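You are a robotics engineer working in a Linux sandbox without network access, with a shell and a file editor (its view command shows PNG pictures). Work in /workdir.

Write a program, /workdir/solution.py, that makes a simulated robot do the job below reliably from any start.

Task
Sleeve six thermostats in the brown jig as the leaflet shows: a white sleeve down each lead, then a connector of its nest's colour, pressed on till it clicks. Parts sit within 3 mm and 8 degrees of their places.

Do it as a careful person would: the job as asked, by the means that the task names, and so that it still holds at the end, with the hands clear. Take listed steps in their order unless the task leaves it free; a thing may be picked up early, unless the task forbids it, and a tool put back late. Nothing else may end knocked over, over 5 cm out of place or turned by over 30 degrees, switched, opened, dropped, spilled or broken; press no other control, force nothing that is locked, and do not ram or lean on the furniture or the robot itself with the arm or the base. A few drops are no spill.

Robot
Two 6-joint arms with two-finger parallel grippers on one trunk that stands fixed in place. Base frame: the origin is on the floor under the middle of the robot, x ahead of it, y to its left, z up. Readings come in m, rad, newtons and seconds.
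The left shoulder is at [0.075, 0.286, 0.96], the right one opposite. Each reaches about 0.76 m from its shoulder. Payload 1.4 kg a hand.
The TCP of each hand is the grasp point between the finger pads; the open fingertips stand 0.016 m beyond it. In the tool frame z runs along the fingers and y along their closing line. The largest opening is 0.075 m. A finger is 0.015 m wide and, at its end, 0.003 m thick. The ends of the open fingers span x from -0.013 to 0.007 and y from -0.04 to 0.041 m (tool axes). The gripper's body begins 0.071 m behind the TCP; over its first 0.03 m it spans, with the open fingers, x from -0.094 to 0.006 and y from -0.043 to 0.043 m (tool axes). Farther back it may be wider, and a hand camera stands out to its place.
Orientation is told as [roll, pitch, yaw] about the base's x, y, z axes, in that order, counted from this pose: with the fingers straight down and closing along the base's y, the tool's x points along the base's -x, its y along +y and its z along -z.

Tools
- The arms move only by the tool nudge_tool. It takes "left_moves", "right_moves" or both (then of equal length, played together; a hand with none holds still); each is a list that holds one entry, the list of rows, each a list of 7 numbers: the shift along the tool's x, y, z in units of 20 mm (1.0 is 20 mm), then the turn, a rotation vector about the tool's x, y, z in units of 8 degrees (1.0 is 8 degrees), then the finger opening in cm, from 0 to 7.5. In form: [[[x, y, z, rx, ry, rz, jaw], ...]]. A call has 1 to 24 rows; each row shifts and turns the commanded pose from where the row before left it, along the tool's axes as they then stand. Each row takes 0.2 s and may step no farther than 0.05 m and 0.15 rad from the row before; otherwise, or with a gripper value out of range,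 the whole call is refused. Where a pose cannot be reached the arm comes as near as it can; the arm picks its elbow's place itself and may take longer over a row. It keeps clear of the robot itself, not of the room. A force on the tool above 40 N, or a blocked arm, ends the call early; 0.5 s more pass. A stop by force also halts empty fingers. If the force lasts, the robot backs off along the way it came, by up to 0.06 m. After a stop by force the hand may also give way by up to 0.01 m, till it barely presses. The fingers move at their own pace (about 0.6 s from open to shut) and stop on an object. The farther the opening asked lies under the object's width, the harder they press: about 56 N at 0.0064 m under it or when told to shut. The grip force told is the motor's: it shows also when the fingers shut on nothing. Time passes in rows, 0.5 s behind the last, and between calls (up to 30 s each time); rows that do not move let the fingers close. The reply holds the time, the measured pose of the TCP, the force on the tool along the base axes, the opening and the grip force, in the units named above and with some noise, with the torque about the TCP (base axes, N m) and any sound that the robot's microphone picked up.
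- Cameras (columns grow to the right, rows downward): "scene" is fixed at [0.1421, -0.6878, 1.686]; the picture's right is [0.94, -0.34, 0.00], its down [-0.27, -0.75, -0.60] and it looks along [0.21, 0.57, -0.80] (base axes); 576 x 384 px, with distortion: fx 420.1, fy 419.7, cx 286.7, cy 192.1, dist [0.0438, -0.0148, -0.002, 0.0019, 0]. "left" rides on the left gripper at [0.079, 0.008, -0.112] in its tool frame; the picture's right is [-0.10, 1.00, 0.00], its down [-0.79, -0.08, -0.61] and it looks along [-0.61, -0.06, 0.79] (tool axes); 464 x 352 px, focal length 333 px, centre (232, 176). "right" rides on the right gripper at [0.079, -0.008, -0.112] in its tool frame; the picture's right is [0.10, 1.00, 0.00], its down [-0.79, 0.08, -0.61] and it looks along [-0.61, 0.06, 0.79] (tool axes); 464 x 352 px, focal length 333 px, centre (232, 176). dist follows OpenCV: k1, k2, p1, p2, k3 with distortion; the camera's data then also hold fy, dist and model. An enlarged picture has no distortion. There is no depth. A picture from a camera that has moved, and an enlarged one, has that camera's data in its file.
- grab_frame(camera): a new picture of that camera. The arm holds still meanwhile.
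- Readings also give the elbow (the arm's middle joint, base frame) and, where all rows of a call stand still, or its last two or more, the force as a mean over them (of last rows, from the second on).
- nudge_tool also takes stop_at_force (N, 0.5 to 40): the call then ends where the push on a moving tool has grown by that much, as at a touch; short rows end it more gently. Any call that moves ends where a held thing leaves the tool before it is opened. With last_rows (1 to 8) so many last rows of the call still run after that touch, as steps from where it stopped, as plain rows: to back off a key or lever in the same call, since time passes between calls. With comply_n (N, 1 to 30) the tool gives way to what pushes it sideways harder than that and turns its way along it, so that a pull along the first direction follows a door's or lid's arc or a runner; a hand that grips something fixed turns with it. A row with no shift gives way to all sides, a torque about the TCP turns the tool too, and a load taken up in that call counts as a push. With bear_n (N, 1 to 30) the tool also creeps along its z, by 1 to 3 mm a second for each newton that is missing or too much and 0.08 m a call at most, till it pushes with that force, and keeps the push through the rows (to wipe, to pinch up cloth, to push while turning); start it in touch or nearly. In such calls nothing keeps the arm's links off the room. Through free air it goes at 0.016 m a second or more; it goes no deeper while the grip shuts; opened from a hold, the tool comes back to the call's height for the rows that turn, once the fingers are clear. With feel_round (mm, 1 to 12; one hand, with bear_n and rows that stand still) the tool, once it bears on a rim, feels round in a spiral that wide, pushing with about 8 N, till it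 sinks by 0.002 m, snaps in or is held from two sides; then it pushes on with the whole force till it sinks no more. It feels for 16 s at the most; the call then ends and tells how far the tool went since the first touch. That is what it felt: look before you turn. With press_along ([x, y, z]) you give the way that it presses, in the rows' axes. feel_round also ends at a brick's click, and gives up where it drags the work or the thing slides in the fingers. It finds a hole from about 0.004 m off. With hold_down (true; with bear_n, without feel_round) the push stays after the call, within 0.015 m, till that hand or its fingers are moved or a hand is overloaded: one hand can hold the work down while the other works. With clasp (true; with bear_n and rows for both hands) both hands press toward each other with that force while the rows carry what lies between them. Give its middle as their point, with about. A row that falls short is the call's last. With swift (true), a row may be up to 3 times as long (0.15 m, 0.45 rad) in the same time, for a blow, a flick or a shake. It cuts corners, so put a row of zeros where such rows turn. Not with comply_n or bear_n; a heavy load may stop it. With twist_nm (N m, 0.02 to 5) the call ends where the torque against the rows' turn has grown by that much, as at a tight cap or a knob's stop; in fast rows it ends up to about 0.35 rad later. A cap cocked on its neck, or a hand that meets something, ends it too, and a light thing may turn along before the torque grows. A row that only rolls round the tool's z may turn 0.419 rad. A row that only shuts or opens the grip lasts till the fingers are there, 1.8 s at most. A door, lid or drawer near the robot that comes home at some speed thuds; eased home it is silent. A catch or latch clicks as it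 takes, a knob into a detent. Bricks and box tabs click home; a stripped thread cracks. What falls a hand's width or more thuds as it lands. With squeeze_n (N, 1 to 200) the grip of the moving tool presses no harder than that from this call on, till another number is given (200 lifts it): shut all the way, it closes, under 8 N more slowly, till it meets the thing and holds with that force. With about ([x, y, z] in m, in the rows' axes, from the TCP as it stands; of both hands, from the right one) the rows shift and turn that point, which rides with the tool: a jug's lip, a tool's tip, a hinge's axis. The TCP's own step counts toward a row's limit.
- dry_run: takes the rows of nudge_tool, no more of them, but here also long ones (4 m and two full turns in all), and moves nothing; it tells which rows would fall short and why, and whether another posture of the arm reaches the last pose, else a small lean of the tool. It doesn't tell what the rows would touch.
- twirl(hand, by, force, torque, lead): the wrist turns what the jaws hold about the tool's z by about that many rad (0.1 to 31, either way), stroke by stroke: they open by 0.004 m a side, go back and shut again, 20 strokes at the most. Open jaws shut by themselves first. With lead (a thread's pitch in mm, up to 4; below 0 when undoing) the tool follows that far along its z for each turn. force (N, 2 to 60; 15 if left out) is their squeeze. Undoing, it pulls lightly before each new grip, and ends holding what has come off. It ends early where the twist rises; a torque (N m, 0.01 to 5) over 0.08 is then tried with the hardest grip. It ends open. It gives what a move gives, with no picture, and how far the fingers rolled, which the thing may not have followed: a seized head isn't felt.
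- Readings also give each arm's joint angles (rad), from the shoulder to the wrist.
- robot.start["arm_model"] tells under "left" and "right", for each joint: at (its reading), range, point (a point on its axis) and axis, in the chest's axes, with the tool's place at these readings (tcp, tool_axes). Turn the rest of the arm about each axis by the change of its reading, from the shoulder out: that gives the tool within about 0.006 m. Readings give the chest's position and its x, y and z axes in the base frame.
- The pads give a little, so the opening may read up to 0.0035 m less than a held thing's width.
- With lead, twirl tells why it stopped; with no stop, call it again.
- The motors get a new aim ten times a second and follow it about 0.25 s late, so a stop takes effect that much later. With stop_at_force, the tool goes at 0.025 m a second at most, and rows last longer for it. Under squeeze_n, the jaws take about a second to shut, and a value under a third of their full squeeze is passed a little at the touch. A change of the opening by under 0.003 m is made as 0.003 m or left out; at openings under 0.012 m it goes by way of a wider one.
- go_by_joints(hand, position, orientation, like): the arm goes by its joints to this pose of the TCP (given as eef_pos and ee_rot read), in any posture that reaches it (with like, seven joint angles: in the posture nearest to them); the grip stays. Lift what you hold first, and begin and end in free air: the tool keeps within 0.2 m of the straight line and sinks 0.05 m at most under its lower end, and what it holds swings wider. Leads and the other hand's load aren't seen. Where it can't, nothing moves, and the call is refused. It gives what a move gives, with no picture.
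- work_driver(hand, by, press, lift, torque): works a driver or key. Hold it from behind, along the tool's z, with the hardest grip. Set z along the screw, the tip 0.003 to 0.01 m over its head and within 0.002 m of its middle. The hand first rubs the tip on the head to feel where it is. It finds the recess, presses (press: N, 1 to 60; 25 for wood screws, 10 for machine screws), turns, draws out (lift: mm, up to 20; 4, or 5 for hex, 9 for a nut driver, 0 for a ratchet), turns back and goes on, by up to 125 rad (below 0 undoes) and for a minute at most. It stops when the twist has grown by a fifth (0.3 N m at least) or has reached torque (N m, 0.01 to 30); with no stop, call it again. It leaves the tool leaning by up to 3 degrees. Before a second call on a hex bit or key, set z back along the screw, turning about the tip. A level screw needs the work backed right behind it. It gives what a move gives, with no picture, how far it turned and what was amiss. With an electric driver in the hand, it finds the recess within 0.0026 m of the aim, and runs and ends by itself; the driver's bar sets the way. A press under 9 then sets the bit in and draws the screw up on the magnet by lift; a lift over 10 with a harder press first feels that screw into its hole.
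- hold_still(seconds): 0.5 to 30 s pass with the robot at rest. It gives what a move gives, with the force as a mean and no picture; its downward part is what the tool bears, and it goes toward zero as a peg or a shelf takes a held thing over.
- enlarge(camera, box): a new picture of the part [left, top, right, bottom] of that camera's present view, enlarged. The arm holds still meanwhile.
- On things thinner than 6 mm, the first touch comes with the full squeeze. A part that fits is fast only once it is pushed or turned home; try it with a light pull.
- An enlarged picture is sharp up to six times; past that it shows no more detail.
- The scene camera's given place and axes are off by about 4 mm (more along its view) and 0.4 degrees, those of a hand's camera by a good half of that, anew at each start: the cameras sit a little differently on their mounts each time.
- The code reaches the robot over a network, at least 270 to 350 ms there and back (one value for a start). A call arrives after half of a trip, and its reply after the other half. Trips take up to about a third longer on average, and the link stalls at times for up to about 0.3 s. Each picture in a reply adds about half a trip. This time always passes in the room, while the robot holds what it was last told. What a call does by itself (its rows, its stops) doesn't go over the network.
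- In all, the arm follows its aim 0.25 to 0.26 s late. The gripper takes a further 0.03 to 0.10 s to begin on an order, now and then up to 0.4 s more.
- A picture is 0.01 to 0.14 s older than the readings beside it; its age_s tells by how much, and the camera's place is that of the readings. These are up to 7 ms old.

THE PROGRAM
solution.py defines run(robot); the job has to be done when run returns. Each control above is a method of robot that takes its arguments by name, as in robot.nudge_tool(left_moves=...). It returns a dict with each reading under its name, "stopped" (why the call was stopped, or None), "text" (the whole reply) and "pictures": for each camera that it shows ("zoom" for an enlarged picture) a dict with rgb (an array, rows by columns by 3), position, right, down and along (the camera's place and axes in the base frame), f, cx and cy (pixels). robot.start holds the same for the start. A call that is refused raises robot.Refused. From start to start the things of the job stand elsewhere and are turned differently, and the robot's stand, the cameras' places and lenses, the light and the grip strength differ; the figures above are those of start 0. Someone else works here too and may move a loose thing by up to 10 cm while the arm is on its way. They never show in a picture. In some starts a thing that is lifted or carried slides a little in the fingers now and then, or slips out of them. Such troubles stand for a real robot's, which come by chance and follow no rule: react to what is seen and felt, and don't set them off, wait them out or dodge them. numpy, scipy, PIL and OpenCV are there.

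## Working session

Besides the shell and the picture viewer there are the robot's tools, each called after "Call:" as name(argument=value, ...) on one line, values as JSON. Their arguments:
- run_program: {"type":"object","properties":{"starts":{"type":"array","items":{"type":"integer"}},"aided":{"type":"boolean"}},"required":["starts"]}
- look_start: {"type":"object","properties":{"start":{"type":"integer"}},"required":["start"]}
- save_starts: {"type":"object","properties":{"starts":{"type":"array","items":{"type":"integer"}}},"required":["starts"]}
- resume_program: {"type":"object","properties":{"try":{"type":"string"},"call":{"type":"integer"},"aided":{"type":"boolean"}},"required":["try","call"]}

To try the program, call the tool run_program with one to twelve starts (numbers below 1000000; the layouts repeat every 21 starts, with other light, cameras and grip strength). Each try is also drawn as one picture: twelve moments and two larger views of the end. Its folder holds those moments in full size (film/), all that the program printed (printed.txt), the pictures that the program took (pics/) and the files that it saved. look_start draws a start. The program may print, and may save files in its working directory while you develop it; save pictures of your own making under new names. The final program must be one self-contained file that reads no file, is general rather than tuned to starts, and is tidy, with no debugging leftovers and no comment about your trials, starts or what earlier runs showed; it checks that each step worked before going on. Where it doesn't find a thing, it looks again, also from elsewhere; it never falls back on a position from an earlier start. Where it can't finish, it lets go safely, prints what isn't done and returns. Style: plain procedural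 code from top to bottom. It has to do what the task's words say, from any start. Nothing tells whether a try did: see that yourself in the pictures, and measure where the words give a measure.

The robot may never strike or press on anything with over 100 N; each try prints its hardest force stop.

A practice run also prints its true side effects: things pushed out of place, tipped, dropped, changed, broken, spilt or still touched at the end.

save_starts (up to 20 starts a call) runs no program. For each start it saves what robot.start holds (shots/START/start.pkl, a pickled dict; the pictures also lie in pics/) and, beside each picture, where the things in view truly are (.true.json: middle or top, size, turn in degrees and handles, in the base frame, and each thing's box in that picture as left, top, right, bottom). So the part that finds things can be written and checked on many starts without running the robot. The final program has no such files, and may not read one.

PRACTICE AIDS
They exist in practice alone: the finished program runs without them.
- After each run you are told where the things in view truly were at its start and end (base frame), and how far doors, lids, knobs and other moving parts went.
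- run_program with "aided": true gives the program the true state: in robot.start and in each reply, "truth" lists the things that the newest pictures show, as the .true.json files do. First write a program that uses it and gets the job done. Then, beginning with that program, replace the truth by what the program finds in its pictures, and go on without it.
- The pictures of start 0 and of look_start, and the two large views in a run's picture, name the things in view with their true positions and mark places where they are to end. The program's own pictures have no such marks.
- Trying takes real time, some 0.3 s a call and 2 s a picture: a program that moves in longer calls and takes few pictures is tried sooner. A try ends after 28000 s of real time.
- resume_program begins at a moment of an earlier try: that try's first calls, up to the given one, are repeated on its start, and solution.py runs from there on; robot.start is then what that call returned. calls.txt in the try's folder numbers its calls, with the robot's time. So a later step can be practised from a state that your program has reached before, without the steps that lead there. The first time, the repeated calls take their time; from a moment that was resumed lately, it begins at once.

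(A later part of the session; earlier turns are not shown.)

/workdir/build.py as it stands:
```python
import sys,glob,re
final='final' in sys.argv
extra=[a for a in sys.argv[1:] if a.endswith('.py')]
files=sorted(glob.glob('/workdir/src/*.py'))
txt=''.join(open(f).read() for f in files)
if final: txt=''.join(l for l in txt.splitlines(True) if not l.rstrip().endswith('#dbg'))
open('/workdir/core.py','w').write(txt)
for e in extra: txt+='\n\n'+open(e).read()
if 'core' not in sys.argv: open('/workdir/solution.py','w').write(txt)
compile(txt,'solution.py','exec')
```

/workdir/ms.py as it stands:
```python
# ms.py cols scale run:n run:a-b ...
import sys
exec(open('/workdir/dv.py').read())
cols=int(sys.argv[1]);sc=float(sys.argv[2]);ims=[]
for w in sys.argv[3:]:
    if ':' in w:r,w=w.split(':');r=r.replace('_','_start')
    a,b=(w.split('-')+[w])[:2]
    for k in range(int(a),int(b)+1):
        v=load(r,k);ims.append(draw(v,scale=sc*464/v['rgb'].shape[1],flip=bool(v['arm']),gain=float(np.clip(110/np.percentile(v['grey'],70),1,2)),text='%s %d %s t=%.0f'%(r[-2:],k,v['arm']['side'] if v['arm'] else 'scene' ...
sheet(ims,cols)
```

```bash
cd /workdir && cat src/70_handle.py
```

```text
# ---------------------------------------------------------------- handling

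LIGHT_GRIP = 3.3 * MM
RODS = dict(thermostat=[((0, 0, 9), (0, 0, 93), 2.5), ((-11, 4.5, 4.5), (11, 4.5, 4.5), 4.5), ((-11, -4.5, 4.5), (11, -4.5, 4.5), 4.5)],
            sleeve=[((0, 0, 2), (0, 0, 64), 2.5)],
            connector=[((0, 0, 3.5), (0, 0, 16), 4.5), ((0, 0, 16), (0, 0, 24), 2.2)])


def rods_of(part):
    return [(*placed(part["frame"], np.array([a, b]) * MM), radius * MM) for a, b, radius in RODS[part["kind"]]]


def grip_of(tool, part):
    """A part's frame as the tool has it. A round part is taken to have its x on the side to which the fingers point."""
    inverse = np.swapaxes(tool[1], -1, -2)
    axes = inverse @ part["frame"][1]
    if part["kind"] != "thermostat":
        y = unit(np.cross(axes[..., 2], (1e-3, 0, 1)))
        axes = np.stack([np.cross(y, axes[..., 2]), y, axes[..., 2]], -1)
    return dot((part["frame"][0] - tool[0])[..., None, :], inverse), axes


def tool_for(frame, grip):
    axes = frame[1] @ np.swapaxes(grip[1], -1, -2)
    return frame[0] - dot(axes, grip[0][..., None, :]), axes


def carried(tool, grip):
    return placed(tool, grip[0]), tool[1] @ grip[1]


def note_grip(arm, part, grip):
    part["held"], part["grip"] = arm["side"], grip
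    arm["load"] = np.array([(*point, radius) for a, b, radius in rods_of(dict(part, frame=grip))
                            for point in np.linspace(a, b, int(norm(b - a) / (4 * MM)) + 2)])


def settle(arm, p, axes, within=0.5 * MM, about=None, tries=6):
    """Bring the hand exactly to a nearby pose, against the friction of the joints."""
    about = p if about is None else about
    for _ in range(tries):
        here = tool_pose(arm)
        spin = turn_of(axes @ here[1].T)
        point = placed(here, local((p, axes), about))
        if norm(about - point) < within and norm(spin) < 0.7 * DEG:
            return True
        gain = 0.9 if norm(about - point) > 3 * MM else 0.6
        if step(arm, gain * (about - point), gain * spin * (norm(spin) > 0.5 * DEG), point, rest=1)["stopped"]:
            raise Trouble("the %s hand met something" % arm["side"])
    return False


def lower(arm, point, goal, drop, pace=1.5 * MM):
    """Lower the hand by drop, keeping a point of it over the goal. Tells whether it came to bear on something.

    A soft posture shows that by lagging behind its command, a stiff one by the force.
    """
    first, lag, forces = placed(tool_pose(arm), point)[2], np.inf, [max(arm["force"][2], 2)]
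    for _ in range(int(drop / pace) + 8):
        here = placed(tool_pose(arm), point)
        if first - here[2] > drop - 0.4 * MM:
            return False
        down = min(pace, max(drop - first + here[2], 1 * MM))
        if step(arm, 0.5 * flat(goal - here) - down * UP, rest=1)["stopped"]:
            return True
        behind = arm["reading"][0][2] - arm["aim"][0][2]
        log("   lower", (placed(tool_pose(arm), point) - goal) / MM, behind / MM, arm["force"]) #dbg
        if behind > max(lag, 0.5 * MM) + 3 * MM or arm["force"][2] > max(np.median(forces), 2) + 7:
            return True
        lag = min(lag, behind)
        forces.append(arm["force"][2])
    return True


def ease_off(arm):
    """Take most of the push out of a hand that bears on something."""
    step(arm, arm["reading"][0] - arm["aim"][0], rest=1)


def wiggle(arm, about, radius, twist):
    """Stir the commanded pose round in a spiral that opens and closes again."""
    p, axes = arm["aim"]
    lever = tool_pose(arm)[0] - about
    poses = []
    for i in range(1, 23):
        size = min(i / 8, 1, (22 - i) / 6)
        spin = yawed(size * twist * np.sin(i * 0.6))
        poses.append((p + size * radius * yawed(i * 0.95)[:, 0] + spin @ lever - lever, spin @ axes))
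    return play(arm, poses, 1)


def in_own_view(arm, point):
    return in_picture(camera_of(arm), project(camera_of(arm), point), 25)


def line_up(arm, part, grip, above):
    """Look at a part from just before the grasp and bring the fingers exactly round it."""
    kind, along = part["kind"], 0 if stands(part) else 2
    for _ in range(3):
        before, quality = part["frame"], 0
        if shows_colour(part) and in_own_view(arm, middle_of(part)):
            view = look_closely(arm, middle_of(part), 0.075)
            frame, quality, margin = fit_either_way([unhidden(view, part)], part, across_sight(view, part), 5 * MM)
            if frame[1][:, along] @ before[1][:, along] < 0 and (margin < 0.03 or quality < 0.8) or frame[1][2, 2] < -0.7:
                frame = reversed_frame(dict(part, frame=frame))
            if kind == "thermostat" and frame[0][2] < before[0][2]:
                # The fingers must not come down on the case, so it is taken to be nearer rather than lower.
                sight = middle_of(part) - view["pose"][0]
                frame = (frame[0] + sight * (before[0][2] - frame[0][2]) / sight[2], frame[1])
        if quality < 0.55 and kind != "connector":
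            spot, axis = placed(before, local(before, tool_for(before, grip)[0])[2] * UP), before[1][:, 2]
            view = look_closely(arm, spot, 0.07)
            radius = SLEEVE_RADIUS if kind == "sleeve" else LEAD_RADIUS
            toward_camera = axis if not stands(part) and grip[1][0, 2] > 0 else -axis
            _, aside, quality = find_rod(view, spot + 20 * MM * toward_camera, spot, radius, 7 * MM, 2 * MM)
            frame = (before[0] + aside * across_view(view, spot, -toward_camera), before[1])
        log("  line up", world.get("shots"), (frame[0] - before[0]) / MM if quality else "", quality) #dbg
        if quality < 0.5 and kind == "connector" and out_of_sight(camera_of(arm)["pose"][0], part).any():
            frame = before
        elif quality < 0.5:
            raise Trouble("the %s is not between the fingers" % kind)
        part["frame"] = frame
        if frame[1][:, along] @ before[1][:, along] < np.cos(20 * DEG):
            raise Trouble("the %s lies otherwise than was thought" % kind)
        p, axes = tool_for(frame, grip)
        off = norm(flat(p - tool_pose(arm)[0]))
        settle(arm, p + above * UP, axes, (0.5 if "hole" in part else 0.8) * MM, tries=5 if "hole" in part else 3)
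        if off < 3.5 * MM:
            return


def grasp(part, move):
    """Close a hand on a part as planned."""
    arm, grip, (p, axes) = move["arm"], move["grip"], move["pose"]
    part.update(frame=carried((p, axes), grip), tried=part.get("tried", []) + [axes], examined=None)
    arm["jaw"] = move["opening"]
    to_floor = p[2] - floor_under(p + 13 * MM * axes[:, 2]) - tip_depth(axes, move["opening"])
    travel(arm, p + (0 if stands(part) else 14 * MM) * UP, axes)
    line_up(arm, part, grip, 0 if stands(part) else 5 * MM)
    if not stands(part):
        p, axes = tool_for(part["frame"], grip)
        if lower(arm, np.zeros(3), p, tool_pose(arm)[0][2] - p[2] + (5 * MM if to_floor < 2 * MM else 0)):
            # What the fingertips have touched tells how far along the line of sight the part truly is.
            sight = unit(middle_of(part) - camera_of(arm)["pose"][0])
            higher = tool_pose(arm)[0][2] + 0.5 * MM - p[2] + to_floor
            shift = flat(sight) * higher * sight[2] / (0.25 + sight[2] ** 2) + higher * UP
            log("  touch", shift / MM) #dbg
            if higher > 6 * MM:
                raise Trouble("the fingers came down on top of the %s" % part["kind"])
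            part["frame"] = (part["frame"][0] + shift, part["frame"][1])
            ease_off(arm)
            settle(arm, p + shift + 0.3 * MM * UP, axes, 1 * MM, tries=2)
    # A hard grip could jam a sleeve in its hole, so it is drawn out with a light one.
    for opening in (move["width"] + 4 * MM, LIGHT_GRIP) if "hole" in part else (0,):
        set_jaw(arm, opening)
    log("shut", part["kind"], arm["opening"] / MM) #dbg
    if not max(move["width"] - PAD_GIVE, arm["jaw"] + 0.4 * MM) < arm["opening"] < move["width"] + 1.5 * MM:
        set_jaw(arm, move["opening"])
        raise Trouble("the fingers did not close on the %s" % part["kind"])
    tool = tool_pose(arm)
    between = placed(part["frame"], local(part["frame"], tool[0])[2] * UP if move["width"] < CONNECTOR_LENGTH else 13 * MM * UP)
    part["frame"] = (part["frame"][0] - local(tool, between)[1] * tool[1][:, 1], part["frame"][1])
    arm["width"], part["origin"] = move["width"], part["frame"]
    note_grip(arm, part, grip_of(tool, part))


def lift(arm, part):
    """Lift a grasped part a little, and see that it has come along and how it sits in the fingers."""
    step(arm, 0.025 * UP, pace=0.004, rest=1)
    if arm["jaw"]:
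        log("  light", arm["opening"] / MM, arm["force"], (carried(tool_pose(arm), part["grip"])[0] - part["frame"][0]) / MM) #dbg
        set_jaw(arm, 0)
        log("  firm", arm["opening"] / MM) #dbg
    lifted = dict(part, frame=carried(tool_pose(arm), part["grip"]))
    if shows_colour(part) and in_own_view(arm, middle_of(lifted)):
        view = unhidden(look_closely(arm, middle_of(lifted), 0.09), part)
        frame, quality = fit_part([view], lifted, across_sight(view, lifted))
        log("  held", view["n"], (frame[0] - lifted["frame"][0]) / MM, quality) #dbg
        if quality > (0.6 if norm(frame[0] - lifted["frame"][0]) < 3 * MM else 0.7):
            part["frame"] = frame
            note_grip(arm, part, grip_of(tool_pose(arm), part))
        elif part["kind"] == "thermostat" and fit_part([view], part, across_sight(view, part), 5 * MM)[1] > 0.65:
            step(arm, -0.022 * UP, pace=0.004, rest=1)
            let_go(arm, part, part["frame"])
            raise Trouble("the thermostat did not come along")


def let_go(arm, part, frame):
    """Open the fingers as wide as the things round them allow, and rise."""
    part.update(held=None, frame=frame, examined=None, detail=0, stuck=0)
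    part.pop("hole", None)
    arm["load"] = None
    p, axes = tool_pose(arm)
    rising = (p + np.outer((3, 15, 35, 60), MM * UP), np.array([axes] * 4))
    set_jaw(arm, max(arm["width"] + np.array([8, 14, 22, 32]) * MM,
                     key=lambda opening: np.minimum(clearance(arm, *rising, opening)[0], 0.012).min() - 0.02 * opening))
    up = way_up(arm, tool_pose(arm), CRUISE)
    if up and way_is_free(arm, up, True):
        follow(arm, up[1:], 10 * MM)


def set_down(arm, part, frame):
    """Put a held part on the bench in this frame."""
    p, axes = tool_for(frame, part["grip"])
    travel(arm, p + 12 * MM * UP, axes)
    settle(arm, p + 6 * MM * UP, axes, 1.2 * MM, tries=3)
    if lower(arm, part["grip"][0], frame[0], 15 * MM, 2 * MM):
        ease_off(arm)
    let_go(arm, part, frame)
```

```bash
cd /workdir && cat src/30_move.py
```

```text
# ---------------------------------------------------------------- moving

# Spread of what makes the true hand differ from its reading: joint offsets, sag of the
# joints under the arm's weight, and the shift and tilt of the arm's foot.
ERROR_SPREAD = np.r_[np.full(6, 1.5 * DEG), np.full(4, 2.0 * DEG), np.full(3, 8 * MM), np.full(2, 0.3 * DEG)]
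JOINT_OFFSETS, FOOT_SHIFT = slice(0, 6), slice(10, 13)
SWING_PLAY = 0.15 * DEG
CRUISE = TABLE + 0.135
PAD_GIVE = 3.5 * MM


def error_basis(arm, p, axes):
    """Shift and turn of the hand (6 rows) for each kind of error (columns)."""
    joints = posture(arm, p, axes)[2]
    across = joints["across"]
    hinges = [(UP, arm["base"]), (across, joints["shoulder"]), (across, joints["elbow"]), (across, joints["knuckle"]),
              (joints["pivot"], joints["wrist"]), (axes[:, 2], joints["wrist"])]
    columns = [np.r_[np.cross(axis, p - at), axis] for axis, at in hinges]
    weight = joints["wrist"] + 0.05 * axes[:, 2]
    columns += [columns[i] * dot(np.cross(weight - hinges[i][1], -UP), hinges[i][0]) / lever
                for i, lever in ((1, 0.5), (2, 0.4), (3, 0.2), (4, 0.2))]
    columns += [np.r_[e, 0, 0, 0] for e in np.eye(3)]
    columns += [np.r_[np.cross(e, p - arm["base"]), e] for e in np.eye(3)[:2]]
    return np.array(columns).T


def pose_error(arm, p, axes):
    basis = error_basis(arm, p, axes)
    return basis @ arm["errors"] + basis[:, 0] * arm["slack"]


def follow_swing(arm, p, axes):
    """The arm trails its first motor by the play of the gear."""
    swing = heading(p + axes @ arm["wrist"] - arm["base"])
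    arm["slack"] = np.clip(arm["slack"] - wrap(swing - arm.get("swing", swing)), -SWING_PLAY, SWING_PLAY)
    arm["swing"] = swing


def learn_errors(arm, reading, tool, information):
    """Fit the arm's errors to all the times that its camera saw where the hand truly was; the newest counts most."""
    basis = error_basis(arm, *reading)
    error = np.r_[tool[0] - reading[0], turn_of(tool[1] @ reading[1].T)] - basis[:, 0] * arm["slack"]
    to_camera = np.eye(6)
    to_camera[:3, 3:] = np.cross(np.eye(3), tool[1] @ arm["mount"][0]).T
    doubt = np.linalg.inv(to_camera.T @ information @ to_camera + np.diag(np.repeat([400.0, 4.0], 3)))
    arm["sightings"] = arm["sightings"][-40:] + [(basis, error, doubt)]
    total, pull = np.diag(1 / ERROR_SPREAD ** 2), np.zeros(len(ERROR_SPREAD))
    for age, (basis, error, doubt) in enumerate(reversed(arm["sightings"])):
        weight = np.linalg.inv(doubt + np.diag(np.repeat([0.5 * MM, 0.15 * DEG], 3) ** 2) * (1 + age))
        total, pull = total + basis.T @ weight @ basis, pull + basis.T @ weight @ error
    arm["errors"] = np.linalg.solve(total, pull)


def true_pose(arm, reading):
    error = pose_error(arm, *reading)
    return reading[0] + error[:3], turn(error[3:]) @ reading[1]


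def reading_for(arm, p, axes):
    error = pose_error(arm, p, axes)
    error = pose_error(arm, p - error[:3], turn(-error[3:]) @ axes)
    return p - error[:3], turn(-error[3:]) @ axes


def tool_pose(arm):
    return true_pose(arm, arm["reading"])


def take_readings(reply):
    world["clock"] = reply["clock"]
    for side, arm in arms.items():
        arm["reading"] = (np.array(reply[side + "_eef_pos"]),
                          Rotation.from_euler("xyz", reply[side + "_ee_rot"]).as_matrix() @ TOOL_DOWN)
        follow_swing(arm, *arm["reading"])
        arm["opening"] = reply[side + "_opening"]
        arm["force"] = np.array(reply[side + "_contact_force"])


def play(arm, poses, rest=0, **options):
    """Send the commanded pose through these poses, told as readings. Returns the last reply."""
    rows = []
    for p, axes in poses:
        rows.append([*local(arm["aim"], p) / 0.02, *turn_of(arm["aim"][1].T @ axes) / (8 * DEG), arm["jaw"] * 100])
        arm["aim"] = (p, axes)
    for p, axes in poses[:-2]:
        follow_swing(arm, p, axes)
    rows += [[0, 0, 0, 0, 0, 0, arm["jaw"] * 100]] * rest
    for first in range(0, len(rows), 24):
        moves = {arm["side"] + "_moves": [np.array(rows[first:first + 24], float).tolist()]}
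        try:
            reply = world["robot"].nudge_tool(**moves, **options)
        except world["robot"].Refused as refusal:
            arm["aim"] = arm["reading"]
            raise Trouble("a move was refused: %s" % refusal) from None
        take_readings(reply)
        if reply["stopped"]:
            log("STOPPED", arm["side"], reply["stopped"], arm["force"]) #dbg
            arm["aim"] = arm["reading"]
            break
    if arm["load"] is not None and (arm["opening"] < arm["width"] - PAD_GIVE or "left the tool" in reply["text"]):
        arm["load"] = None
        raise Trouble("a part slipped out of the %s hand" % arm["side"])
    return reply


def straight(start, goal, pace=0.03, swing=0.12):
    spin = turn_of(goal[1] @ start[1].T)
    count = int(max(norm(goal[0] - start[0]) / pace, norm(spin) / swing)) + 1
    return [(start[0] + t * (goal[0] - start[0]), turn(t * spin) @ start[1]) for t in np.arange(1, count + 1) / count]


def by_joints(arm, start, goal):
    shift = arm["errors"][FOOT_SHIFT]
    first, last = (posture(arm, p - shift, axes)[0] for p, axes in (start, goal))
    count = 2
    while True:
        poses = [pose_at(arm, first + t * (last - first)) for t in np.linspace(0, 1, count + 1)]
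        poses = [(p + shift, axes) for p, axes in poses]
        excess = max(max(norm(b[0] - a[0]) / 0.04, norm(turn_of(b[1] @ a[1].T)) / 0.14) for a, b in zip(poses, poses[1:]))
        if excess <= 1:
            return poses[1:]
        count = int(count * excess) + 1


def stacked(poses):
    return np.array([pose[0] for pose in poses]), np.array([pose[1] for pose in poses])


def way_up(arm, pose, height):
    """Poses from this one on till all of the hand is above the height: straight up, then drawn in, leant and turned if the
    joints need that. None if the hand cannot get so high."""
    p, axes = pose
    out, least = unit(flat(p - arm["base"])), min(0.06, joint_room(arm, p, axes) - 0.001)
    for twists in ([0], [-30, -15, -7, 7, 15, 30]):
        choices = np.array(combinations(np.arange(0, 0.21, 0.02), np.arange(-30, 41, 10) * DEG, np.array(twists) * DEG))
        pulls, leans, twists = choices[:, np.argsort((1, 0.1, 0.1) @ abs(choices), kind="stable")]
        turned = turn(np.outer(leans, np.cross(out, UP))) @ turn(np.outer(twists, UP)) @ axes
        points = p - np.outer(pulls, out)
        points[:, 2] += np.maximum(height - lowest_point(arm, points, turned), 0)
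        good = np.flatnonzero(joint_room(arm, points, turned) > least)
        if len(good):
            upright = straight(pose, (flat(p) + points[good[0], 2] * UP, axes), 0.02)
            poses = [pose] + upright[:np.cumprod(joint_room(arm, *stacked(upright)) > least).sum()]
            return poses + straight(poses[-1], (points[good[0]], turned[good[0]]), 0.02)
    return None


def way_is_free(arm, poses, tight):
    """The way must keep its distance, less of it if tight; it may be about as close to things as its two ends are."""
    p, axes = stacked(poses)
    p, axes = np.vstack([p, (p[1:] + p[:-1]) / 2]), np.vstack([axes, axes[1:]])
    ends = [0, len(poses) - 1]
    room = joint_room(arm, p, axes)
    if room.min() < min(0.02, room[ends].min() - (0.03 if tight else 0.001)):
        return False
    wanted, slack = ((1 * MM, 3 * MM), 4 * MM) if tight else ((6 * MM, 10 * MM), 1 * MM)
    return all(gaps.min() > min(least, gaps[ends].min() - slack) for gaps, least in zip(clearance(arm, p, axes, arm["jaw"]), wanted))


def find_way(arm, goal, tight=False):
    """The legs of a free way, each a list of poses; None if there is no such way."""
    start = tool_pose(arm)
    if norm(goal[0] - start[0]) < 0.07 and norm(turn_of(goal[1] @ start[1].T)) < 0.5:
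        if way_is_free(arm, [start] + straight(start, goal, 0.01), False):
            return [straight(start, goal)]
    swings = [posture(arm, *pose)[0][0] for pose in (start, goal)]
    tucked = [[], [pose_at(arm, [np.mean(swings), 0.1, 1.5, 1.0, 0, 0])],
              [pose_at(arm, [swing, -0.4, 1.8, 1.0, 0, 0]) for swing in swings]]
    for between in tucked:
        for height in (CRUISE, CRUISE + 0.04, CRUISE + 0.1):
            up, down = way_up(arm, start, height), way_up(arm, goal, height)
            if up is None or down is None:
                continue
            stops = [up[-1]] + between + [down[-1]]
            middle = sum((by_joints(arm, a, b) for a, b in zip(stops, stops[1:])), [])
            if lowest_point(arm, *stacked(middle)).min() > CRUISE - 0.012 and way_is_free(arm, up + middle + down[::-1], tight):
                return [up[1:] + middle] + [down[-2::-1]] * int(norm(down[-1][0] - goal[0]) > 5 * MM)
    return None


def follow(arm, poses, within):
    """Go through poses and come to rest near the last one."""
    for _ in range(4):
        arm["aim"] = arm["reading"]
        readings = [arm["aim"]]
        for pose in poses:
            readings += straight(readings[-1], reading_for(arm, *pose), 0.048, 0.148)
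        if play(arm, readings[1:-1] + straight(readings[-2], readings[-1], 0.008, 0.05), 1)["stopped"]:
            raise Trouble("the %s arm was stopped on its way" % arm["side"])
        here, poses = tool_pose(arm), poses[-1:]
        if norm(poses[0][0] - here[0]) < within and norm(turn_of(poses[0][1] @ here[1].T)) < 2 * DEG:
            return
    log("off goal", arm["side"], (poses[0][0] - here[0]) / MM, turn_of(poses[0][1] @ here[1].T) / DEG) #dbg
    if norm(poses[0][0] - here[0]) > 2 * within:
        raise Trouble("the %s arm did not get to its goal" % arm["side"])


def travel(arm, p, axes):
    """Take the hand to a pose through free air, over the top of the things on the bench."""
    other = other_arm(arm)
    may_yield = not arm["parking"] and other["load"] is None
    for swing in [None] + [swing for swing in PARKING_SWINGS if may_yield and swing > other["parked"]]:
        if swing:
            park(other, swing)
        last_try = not may_yield or other["parked"] >= PARKING_SWINGS[-1]
        if arms_gap(arm, p, axes, arm["jaw"], other, tool_pose(other))[0] > (0.012 if last_try else 0.025):
            legs = find_way(arm, (p, axes)) or (last_try or other["parked"]) and find_way(arm, (p, axes), True)
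            if legs:
                arm.update(parked=0, hemmed_in=0)
                for leg in legs:
                    follow(arm, leg, 4 * MM if len(legs) > 1 else 10 * MM)
                return
    arm["hemmed_in"] += 1
    here = tool_pose(arm)
    if arm["hemmed_in"] > 1 and lowest_point(arm, *here)[0] < CRUISE - 0.01:
        # A hand that time after time finds no way out goes up as it came down, however close that is.
        follow(arm, (way_up(arm, here, CRUISE) or [here, (here[0] + 0.03 * UP, here[1])])[1:], 10 * MM)
    raise Trouble("no free way for the %s arm" % arm["side"])


def park(arm, swing=PARKING_SWINGS[0]):
    """Fold the arm up to its own side, out of the way of the other one and of the scene camera."""
    if arm["parked"] == swing:
        return
    arm["parking"] = True
    try:
        travel(arm, *parked_pose(arm, swing))
    finally:
        arm["parking"] = False
    arm["parked"] = swing


def step(arm, shift=np.zeros(3), spin=np.zeros(3), about=None, pace=0.01, rest=0, **options):
    """Shift the commanded pose, and turn it about a point."""
    p, axes = arm["aim"]
    lever = np.zeros(3) if about is None else tool_pose(arm)[0] - about
    goal = (p + shift + turn(spin) @ lever - lever, turn(spin) @ axes)
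    return play(arm, straight(arm["aim"], goal, pace), rest, **options)


def set_jaw(arm, opening, **options):
    arm["jaw"] = opening
    return play(arm, [], 1, **options)
```

```bash
cd /workdir && head -5 runs/040_start2027/calls.txt | cut -c1-400; echo; grep -n " 8[6-9][0-9]\.[0-9]* s\| 90[0-9]\.[0-9]* s" runs/040_start2027/calls.txt | cut -c1-330 | head -70; cat x0.py | head -80
```

```text
1 5.5 s nudge_tool
2 5.9 s enlarge
3 10.6 s nudge_tool
4 15.5 s nudge_tool
5 15.9 s enlarge

431:431 864.9 s nudge_tool
432:432 867.8 s nudge_tool
433:433 868.2 s enlarge
434:434 869.6 s nudge_tool
435:435 870.8 s nudge_tool
436:436 872.1 s nudge_tool
437:437 873.4 s nudge_tool
438:438 875.1 s nudge_tool
439:439 876.3 s nudge_tool
440:440 877.6 s nudge_tool
441:441 882.0 s nudge_tool
442:442 882.4 s grab_frame
443:443 883.0 s enlarge
444:444 888.5 s nudge_tool
445:445 891.4 s nudge_tool
446:446 891.7 s enlarge
447:447 893.2 s nudge_tool
448:448 894.6 s nudge_tool
449:449 895.9 s nudge_tool
450:450 897.1 s nudge_tool
451:451 898.8 s nudge_tool
452:452 900.4 s nudge_tool
453:453 904.4 s nudge_tool
454:454 904.8 s grab_frame
455:455 905.5 s enlarge
def setup(robot):
    np.set_printoptions(linewidth=250,suppress=True,precision=2)
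    world.update(robot=robot,boxes=[((np.zeros(3),np.eye(3)),(-0.15,-0.43,0.78),(0.165,0.43,0.895))],parts=[])
    for side in SIDES: arms[side]=new_arm(side,robot.start)
    take_readings(robot.start)
    for a in arms.values():a['aim']=a['reading']
    v=new_view(robot.start['pictures']['scene'],np.ones(3));world['scene']=v['pose'];world['white']=white_balance(v['rgb'])
    for a in arms.values():
        a['white']=white_balance(robot.start['pictures'][a['side']]['rgb'])
        travel(a,*pose_at(a,[0,-0.1,1.3,0.7,0,0]));calibrate_camera(a)
        park(a)
    v=look(None);x=find_jig(v)
    world['jig']=level_frame(x,JIG_TOP)
    v=look(None,world['jig'][0],2.5);x,q=fit_level(v,JIG_EDGES,x,JIG_TOP,(8,4,2,2));log('jig',x*1000,q)
    world['jig']=level_frame(x,JIG_TOP);world['colours']=[COLOURS[i] for i in dot_colours(v).argmax(1)]
    v=look(None,placed(world['jig'],(0,-0.2,0)),2);h=find_holder(v)
    world['holder']=level_frame(h,HOLDER_TOP)
    v=look(None,world['holder'][0],4);h,q=fit_level(v,HOLDER_EDGES,h,HOLDER_TOP,(8,4,2,2));world['holder']=level_frame(h,HOLDER_TOP)
    world['boxes']+=[(world['jig'],(-0.032,-0.156,-0.02),(0.024,0.156,0)),(world['holder'],(-0.084,-0.062,-0.02),(0.084,0.062,0.0)),((placed(world['jig'],(0.17,0,-0.014)),world['jig'][1]@turn(np.array([0,0.52,0]))),(0,-0.25,0),(0.3,0.9,0.31))]
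    rng=np.random.default_rng(1)
    for a in arms.values():
        n=0
        for k in range(3000):
            R=tool_axes(rng.uniform(-2.5,2.5),rng.uniform(-0.2,0.9));T=placed(world['jig'],(0,rng.uniform(-0.1,0.1),0))
            d=R@a['mount'][1]@unit(np.array([rng.uniform(-0.2,0.2),-0.27,1]));p=T-d*rng.uniform(0.2,0.32)-R@a['mount'][0]
            if joint_room(a,p,R)<0.1 or lowest_point(a,p,R)[0]<0.865 or min(clearance(a,p,R,0.075))[0]<0.02:continue
            try:travel(a,p,R)
            except Trouble as e:log(e);continue
            v=look(a);ok=locate_camera(v,7*DEG if n==0 else 3*DEG)
            n+=1
            if n==3:break
        park(a)
def dump(name):
    pickle.dump(({k:v for k,v in world.items() if k!='robot'},arms),open(name,'wb'))
class Wrap:
    def __init__(s,robot,start): s.r=robot;s.start=start;s.n=0
    def __getattr__(s,k):
        f=getattr(s.r,k)
        if k=='Refused':return f
        def g(**kw):
            r=f(**kw);s.last=r
            odd=[l[:200] for l in r['text'].splitlines() if not l.startswith(('left_','right_','chest','truth','clock','left j','right j','taken','stops so')) and 'of its own' not in l]
            if odd:log('   TEXT',k,odd)
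            return r
        return g
def restore(robot,name,start):
    np.set_printoptions(linewidth=250,suppress=True,precision=2)
    w,a=pickle.load(open(name,'rb'));world.update(w);arms.update(a)
    for q in arms.values():q['parked']=q['parked'] or 0;q['parking']=False
    world['robot']=Wrap(robot,pickle.load(open(start,'rb')));take_readings(robot.start)
def seen(name=''):
    return [t for t in world['robot'].last.get('truth',[]) if name in t['name']]
def view_pose(a,T,dist,yaw,pitch,up=0.0):
    R=tool_axes(yaw,pitch);d=R@a['mount'][1]@unit(np.array([0,-up,1]));return T-d*dist-R@a['mount'][0],R
def show(name=''):
    log(*['\n   %s %s yaw %s tilt %s z %s'%(t['name'][-12:],t['centre'],t['yaw'],t['tilt'],t['foot_top_z']) for t in seen(name)])

def parts5():
    o=np.array([-0.0045,-0.001,0]);P=[]
    for x,y,yaw in ((0.478,0.196,160),(0.632,0.037,178),(0.585,0.182,124),(0.432,-0.044,-168),(0.692,0.234,-1),(0.402,0.019,-120)):
        P.append(dict(kind='thermostat',colour='yellow',frame=(np.array([x,y,0.74])+o,yawed(yaw*DEG))))
    for h in HOLDER_SLEEVES:P.append(dict(kind='sleeve',frame=(placed(world['holder'],h-16*MM*UP),np.eye(3))))
    for c,p,yaw in (('red',(0.486,-0.074,0.753),-153),('blue',(0.369,-0.328,0.745),162),('yellow',(0.508,-0.117,0.759),48),('blue',(0.503,-0.274,0.745),178),('red',(0.373,-0.223,0.745),-81),('yellow',(0.423,-0.244,0.745),-45)):
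        R=yawed(yaw*DEG)@turn(np.array([0,np.pi/2,0]));P.append(dict(kind='connector',colour=c,frame=(np.array(p)+o-0.013*R[:,2],R)))
    world['parts']=P;return P
def say(r,a):
    log(r['stopped'],'tcp',tool_pose(a)[0]*1000,'F',a['force'],'open',a['opening']*1000,r[a['side']+'_gripper_force'],'lag',(a['aim'][0]-a['reading'][0])*1000,[l[:300] for l in r['text'].splitlines() if not l.startswith(('left_','right_','chest','clock','truth','left j','right j','taken')) and 'of its own' not in l])

def near(name,p,d=0.04):
    T=world['robot'].grab_frame(camera='scene').get('truth',[])
    log(*['%s %s yaw %s tilt %s z %s'%(t['name'][-12:],t['centre'],t['yaw'],t['tilt'],t['foot_top_z']) for t in T if name in t['name'] and norm(flat(np.array(t['centre'])-p))<d])
```

```bash
cd /workdir && for r in runs/040_*; do echo -n "$r: "; grep "shut sleeve" $r/log.txt | awk '{printf "%s ",$4}'; echo; done; python3 build.py core >/dev/null; python3 ms.py 4 0.9 040_2027:134-145; grep -n "SLEEVE_RADIUS *=\|SLEEVE_RADIUS," src/*.py | head -3; grep -n "width" src/65_plan.py | head -20
```

```text
runs/040_start2018: 4.7 4.5 4.5 4.5 4.3 4.7 
runs/040_start2020: 3.6 4.4 4.3 4.3 4.8 4.8 4.6 
runs/040_start2022: 3.8 4.6 4.6 3.4 4.6 4.6 
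runs/040_start2023: 4.3 4.6 4.2 4.3 4.5 4.3 
runs/040_start2024: 4.0 4.6 4.3 4.6 4.6 3.6 4.6 
runs/040_start2025: 4.6 4.6 4.6 4.6 4.6 4.5 
runs/040_start2027: 4.6 3.5 68.6 3.5 3.8 4.3 4.6 3.8 4.6 
runs/040_start2028: 4.6 4.7 4.7 4.8 4.8 4.3 
runs/040_start2031: 
runs/040_start2032: 4.7 4.3 4.7 4.7 4.7 4.7 
runs/040_start2033: 3.5 4.3 4.3 4.7 4.7 4.3 4.7 
runs/040_start2035: 4.5 4.7 4.7 4.7 4.5 
src/60_parts.py:18:SLEEVE_LENGTH, SLEEVE_RADIUS = 66 * MM, 2.5 * MM
src/60_parts.py:34:WIDTHS = dict(thermostat=2 * LEAD_RADIUS, sleeve=2 * SLEEVE_RADIUS, connector=2 * CONNECTOR_RADIUS)
src/62_survey.py:309:        shows.append([find_rod(view, *placed(world["holder"], hole + np.outer((5, 45), MM * UP)), SLEEVE_RADIUS, 4 * MM, 2 * MM)[2]
188:        p, width = foot + height[:, None] * axis, np.full(len(height), WIDTHS[kind])
198:        spot, width = foot + np.outer(place, axis) + np.outer(aside, across), np.full(len(cost), WIDTHS[kind])
204:            cost, width = np.r_[cost, 2.5 + 200 * abs(aside) + abs(pitch)], np.r_[width, np.full(len(aside), CONNECTOR_LENGTH)]
206:        floor = floor_under(spot) + 0.5 * MM + tip_depth(axes, width + 5 * MM)
231:    return p, axes, cost, width
249:def free_grasps(arm, part, p, axes, cost, width):
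253:        for size in np.unique(width) if len(free) < 150 else []:
254:            some = order[first:first + 200][width[order[first:first + 200]] == size]
269:        grips, width = (part["grip"][0][None], part["grip"][1][None]), [arms[held]["width"]]
271:        p, axes, cost, width = grasps(part, exact)
279:            some = free_grasps(arms[side], part, p, axes, start, width)
293:                (crowding(arm, p[i], axes[i], width[i] + slack, [part], (2, 6, 25, 55, 90)) + extra, width[i] + slack)
299:            total += crowding(arm, *there, max(width[i] + 0.009, 0.016), [part], (2, 6, 30, 60, 90))
304:                best = (total, dict(arm=arms[side], grip=grip, opening=takes[side, i][1], width=width[i], cost=total, goal=j,
```

View /workdir/pics/a.png

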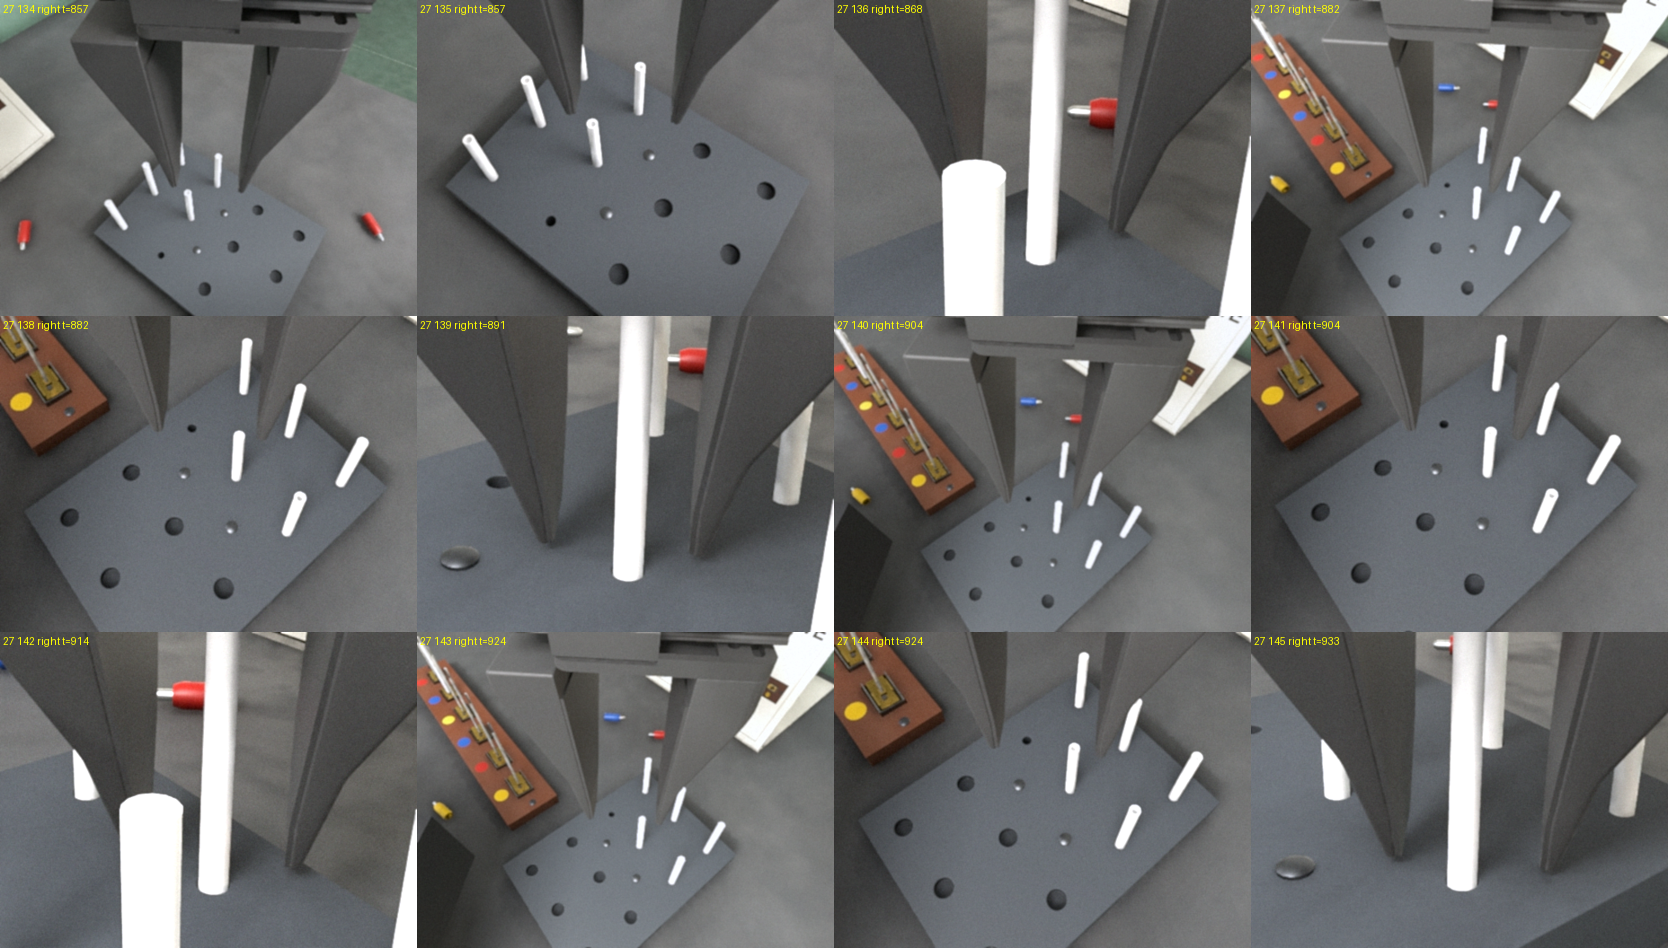

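```bash
cd /workdir && for r in runs/03[0-9]_* runs/040_*; do [ -f $r/log.txt ] && grep -A1 "STOPPED" $r/log.txt | grep -v "^--" | sed -e 's/stopped in row/row/; s/the force on the tool passed its limit at//; s/(the readings.*one//' | cut -c1-110 | paste - - | sed "s|^|${r#runs/} |"; done | head -50; echo; for r in runs/03[6-9]_* runs/040_*; do echo -n "${r#runs/}: "; grep "shut sleeve" $r/log.txt | awk '{printf "%s ",$4}'; echo; done | head -30; grep -h "light \| firm " runs/040_*/log.txt | paste - - | cut -c1-120 | awk '{print $3, $NF, $0}' | sort -n | head -16 | cut -c1-130
```

```text
030_start10 1425.3 STOPPED right row 1 (right hand): the held thing left the tool; the commanded pose is now the measured 	1425.3 TROUBLE in fit: a part slipped out of the right hand
030_start3 1764.4 STOPPED left row 1 (left hand): the held thing left the tool; the commanded pose is now the measured on	1764.4 TROUBLE: a part slipped out of the left hand
030_start7 1141.1 STOPPED left row 12 (left hand): the arm was blocked (forearm on the robot's body); the commanded pose 	1141.1 TROUBLE in fit: the left arm was stopped on its way
030_start7 1148.7 STOPPED left row 4 (left hand): the arm was blocked (forearm on the robot's body); the commanded pose i	1148.7 TROUBLE in fit: the left arm was stopped on its way
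030_start7 1156.2 STOPPED left row 2 (left hand): the arm was blocked (forearm on the robot's body); the commanded pose i	1156.2 TROUBLE in fit: the left arm was stopped on its way
030_start7 1192.6 STOPPED right row 2 (right hand):  42 N  [-3.4  2.7 19.7]	1192.6    TEXT nudge_tool ['hardest press of base, trunk or arm so far: 45 N']
030_start7 1439.8 STOPPED left row 10 (left hand): the arm was blocked (forearm on the robot's body); the commanded pose 	1439.8 TROUBLE in fit: the left arm was stopped on its way
030_start7 1444.9 STOPPED left row 3 (left hand): the arm was blocked (forearm on the robot's body); the commanded pose i	1444.9 TROUBLE in fit: the left arm was stopped on its way
030_start7 1450.1 STOPPED left row 3 (left hand): the arm was blocked (forearm on the robot's body); the commanded pose i	1450.1 TROUBLE in fit: the left arm was stopped on its way
030_start7 1795.4 STOPPED right row 3 (right hand):  40 N  [ 0.2  9.8 28.6]	1795.4    TEXT nudge_tool ['hardest press of base, trunk or arm so far: 46 N']
035_start0  620.5 STOPPED left row 4 (left hand):  50 N  [ 0.3 -0.2  1.7]	 620.5 TROUBLE in fit: the left hand met something
035_start0  637.7 STOPPED left row 3 (left hand):  43 N  [-1.9  1.9 11. ]	 637.7 TROUBLE in fit: the left hand met something
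035_start14  212.9 STOPPED right row 2 (right hand):  40 N  [-3.2  2.9 16.9]	 212.9   touch [-9.86  1.72 14.95]
035_start14  288.0 STOPPED right row 2 (right hand):  41 N  [ 4.9  3.6 16.6]	 288.0   touch [-7.24  2.29 16.64]
035_start7 1443.2 STOPPED right row 6 (right hand): the held thing left the tool; the commanded pose is now the measured 	1443.2 TROUBLE in fit: a part slipped out of the right hand
035_start7 2433.9 STOPPED right row 7 (right hand): the held thing left the tool; the commanded pose is now the measured 	2433.9 TROUBLE in fit: a part slipped out of the right hand
037_start17  747.8 STOPPED right row 9 (right hand): the held thing left the tool; the commanded pose is now the measured 	 747.8 TROUBLE in fit: a part slipped out of the right hand
037_start17 1619.2 STOPPED right row 4 (right hand):  43 N  [-2.4  2.9 10.1]	1619.2 TROUBLE: the right arm was stopped on its way
038_start1014  196.3 STOPPED right row 8 (right hand): the held thing left the tool; the commanded pose is now the measured 	 196.3 TROUBLE: a part slipped out of the right hand
038_start1014  548.1 STOPPED right row 2 (right hand):  47 N  [-10.1   1.3   5.5]	 548.1 TROUBLE: the right hand met something
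038_start1014  997.0 STOPPED right row 1 (right hand):  40 N  [-2.5  2.   1.3]	1001.9   verify thermostat 155 [0.91 0.48 0.  ] -1.39 0.93 None
038_start1024  992.0 STOPPED right row 1 (right hand):  891 N  [-0.8  0.1  1.2]	 992.0 shut sleeve 0.0
040_start2022  305.7 STOPPED right row 9 (right hand): the held thing left the tool; the commanded pose is now the measured 	 305.7 TROUBLE in fit: a part slipped out of the right hand
040_start2022  612.9 STOPPED right row 8 (right hand): the held thing left the tool; the commanded pose is now the measured 	 612.9 TROUBLE in fit: a part slipped out of the right hand
040_start2023 2939.2 STOPPED right row 4 (right hand):  41 N  [-2.8  2.5 14.1]	2949.9 gone connector blue [ 477.67 -325.18  744.5 ]
040_start2023 3075.2 STOPPED right row 2 (right hand):  42 N  [-3.3 -0.3 16.4]	3083.4 gone connector blue [ 409.66 -435.14  744.5 ]
040_start2027  898.8 STOPPED right row 1 (right hand):  510 N  [1.2 0.2 5. ]	 898.8 shut sleeve 68.6

036_start1001: 4.0 3.6 4.0 4.0 4.0 4.2 
036_start1002: 4.0 4.0 3.6 3.8 3.8 4.0 
036_start1003: 4.3 4.3 4.3 4.3 4.3 4.3 
036_start1004: 3.9 3.9 3.6 3.6 3.6 3.9 3.9 3.9 
036_start1005: 3.5 3.5 4.0 4.0 4.0 4.0 
036_start1006: 3.9 3.9 4.1 4.1 3.9 4.1 
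036_start1007: 4.2 4.2 4.2 4.2 4.0 3.8 
036_start1008: 4.1 4.1 4.2 4.1 4.2 4.2 
036_start1009: 4.2 4.2 4.2 4.2 4.2 4.2 
036_start1010: 3.8 4.2 4.2 4.2 4.2 4.2 
037_start0: 4.0 4.0 4.0 4.0 4.0 4.0 3.2 4.0 
037_start10: 4.2 4.2 4.2 4.0 4.2 3.2 4.2 3.5 
037_start14: 3.9 4.1 4.1 4.1 4.1 3.2 3.7 3.7 
037_start17: 3.6 3.6 3.6 4.0 3.6 3.6 3.6 
037_start7: 3.9 3.5 3.5 3.9 3.5 3.5 3.9 
038_start1011: 4.1 3.5 4.1 3.5 4.1 3.8 
038_start1012: 4.2 4.2 4.2 4.2 4.2 3.9 
038_start1013: 4.2 3.8 3.8 3.8 3.8 3.8 
038_start1014: 3.6 3.6 4.0 3.9 3.6 
038_start1015: 3.5 3.5 3.8 3.5 4.2 4.2 
038_start1016: 3.8 3.8 4.0 4.0 4.2 3.6 
038_start1017: 4.2 4.2 4.2 4.2 4.2 
038_start1018: 4.2 4.2 4.2 4.2 4.2 3.8 
038_start1019: 4.0 3.6 3.8 4.2 4.2 4.2 
038_start1020: 4.0 4.3 3.6 4.3 4.3 4.0 
038_start1021: 4.0 4.2 4.0 4.0 4.2 4.2 
038_start1024: 0.0 4.0 4.0 4.0 4.0 4.0 
039_start1024: 4.8 4.8 4.8 
040_start2018: 4.7 4.5 4.5 4.5 4.3 4.7 
040_start2020: 3.6 4.4 4.3 4.3 4.8 4.8 4.6 
3.8 3.8  944.2   light 3.8 [-0.4 -0.7 -2.3] [-1.15  2.1  23.34]	 945.4   firm 3.8
3.8 3.8 1248.6   light 3.8 [ 0.  -0.8 -2.8] [-0.65  0.4  22.94]	1249.6   firm 3.8
4.2 3.4 1455.0   light 4.2 [ 0.9  0.2 -2.7] [-1.01  1.75 23.37]	1456.2   firm 3.4
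4.2 4.2  976.7   light 4.2 [ 2.2 -0.3 -2.6] [-1.28  0.28 21.11]	 982.5   firm 4.2
4.2 4.2 1088.7   light 4.2 [ 0.3 -2.4 -2.9] [-1.05  1.02 23.51]	1094.6   firm 4.2
4.3 4.2 1166.3   light 4.3 [ 1.5  1.  -2.6] [-0.6  -0.05 21.29]	1172.1   firm 4.2
4.3 4.3  842.3   light 4.3 [ 0.1 -0.3 -1.9] [-0.68  0.51 24.49]	 848.1   firm 4.3
4.3 4.3  912.1   light 4.3 [-0.5 -0.4 -2.9] [ 0.12  0.69 23.3 ]	 917.9   firm 4.3
4.3 4.3  943.6   light 4.3 [ 0.   0.2 -2.6] [-1.76  1.6  23.41]	 949.4   firm 4.3
4.3 4.3 1026.5   light 4.3 [-0.1  0.3 -2.6] [-1.67  1.5  22.66]	1032.5   firm 4.3
4.3 4.3 1063.7   light 4.3 [ 0.3  0.1 -1.7] [-0.71  0.13 23.64]	1069.5   firm 4.3
4.3 4.3 1208.6   light 4.3 [-0.3  0.6 -3.1] [-0.35 -0.13 21.94]	1214.5   firm 4.3
4.3 4.3 1228.1   light 4.3 [-0.3  0.6 -2.8] [-1.06  0.08 23.2 ]	1233.9   firm 4.3
4.3 4.3 1250.8   light 4.3 [ 0.7 -2.2 -0.1] [-0.45  1.99 23.28]	1256.7   firm 4.3
4.3 4.3 1277.2   light 4.3 [-0.8 -0.7 -2.9] [-0.94  1.3  21.93]	1283.1   firm 4.3
4.3 4.3 1387.2   light 4.3 [ 1.6 -0.1 -3.1] [-1.01  0.9  22.82]	1393.0   firm 4.3
```

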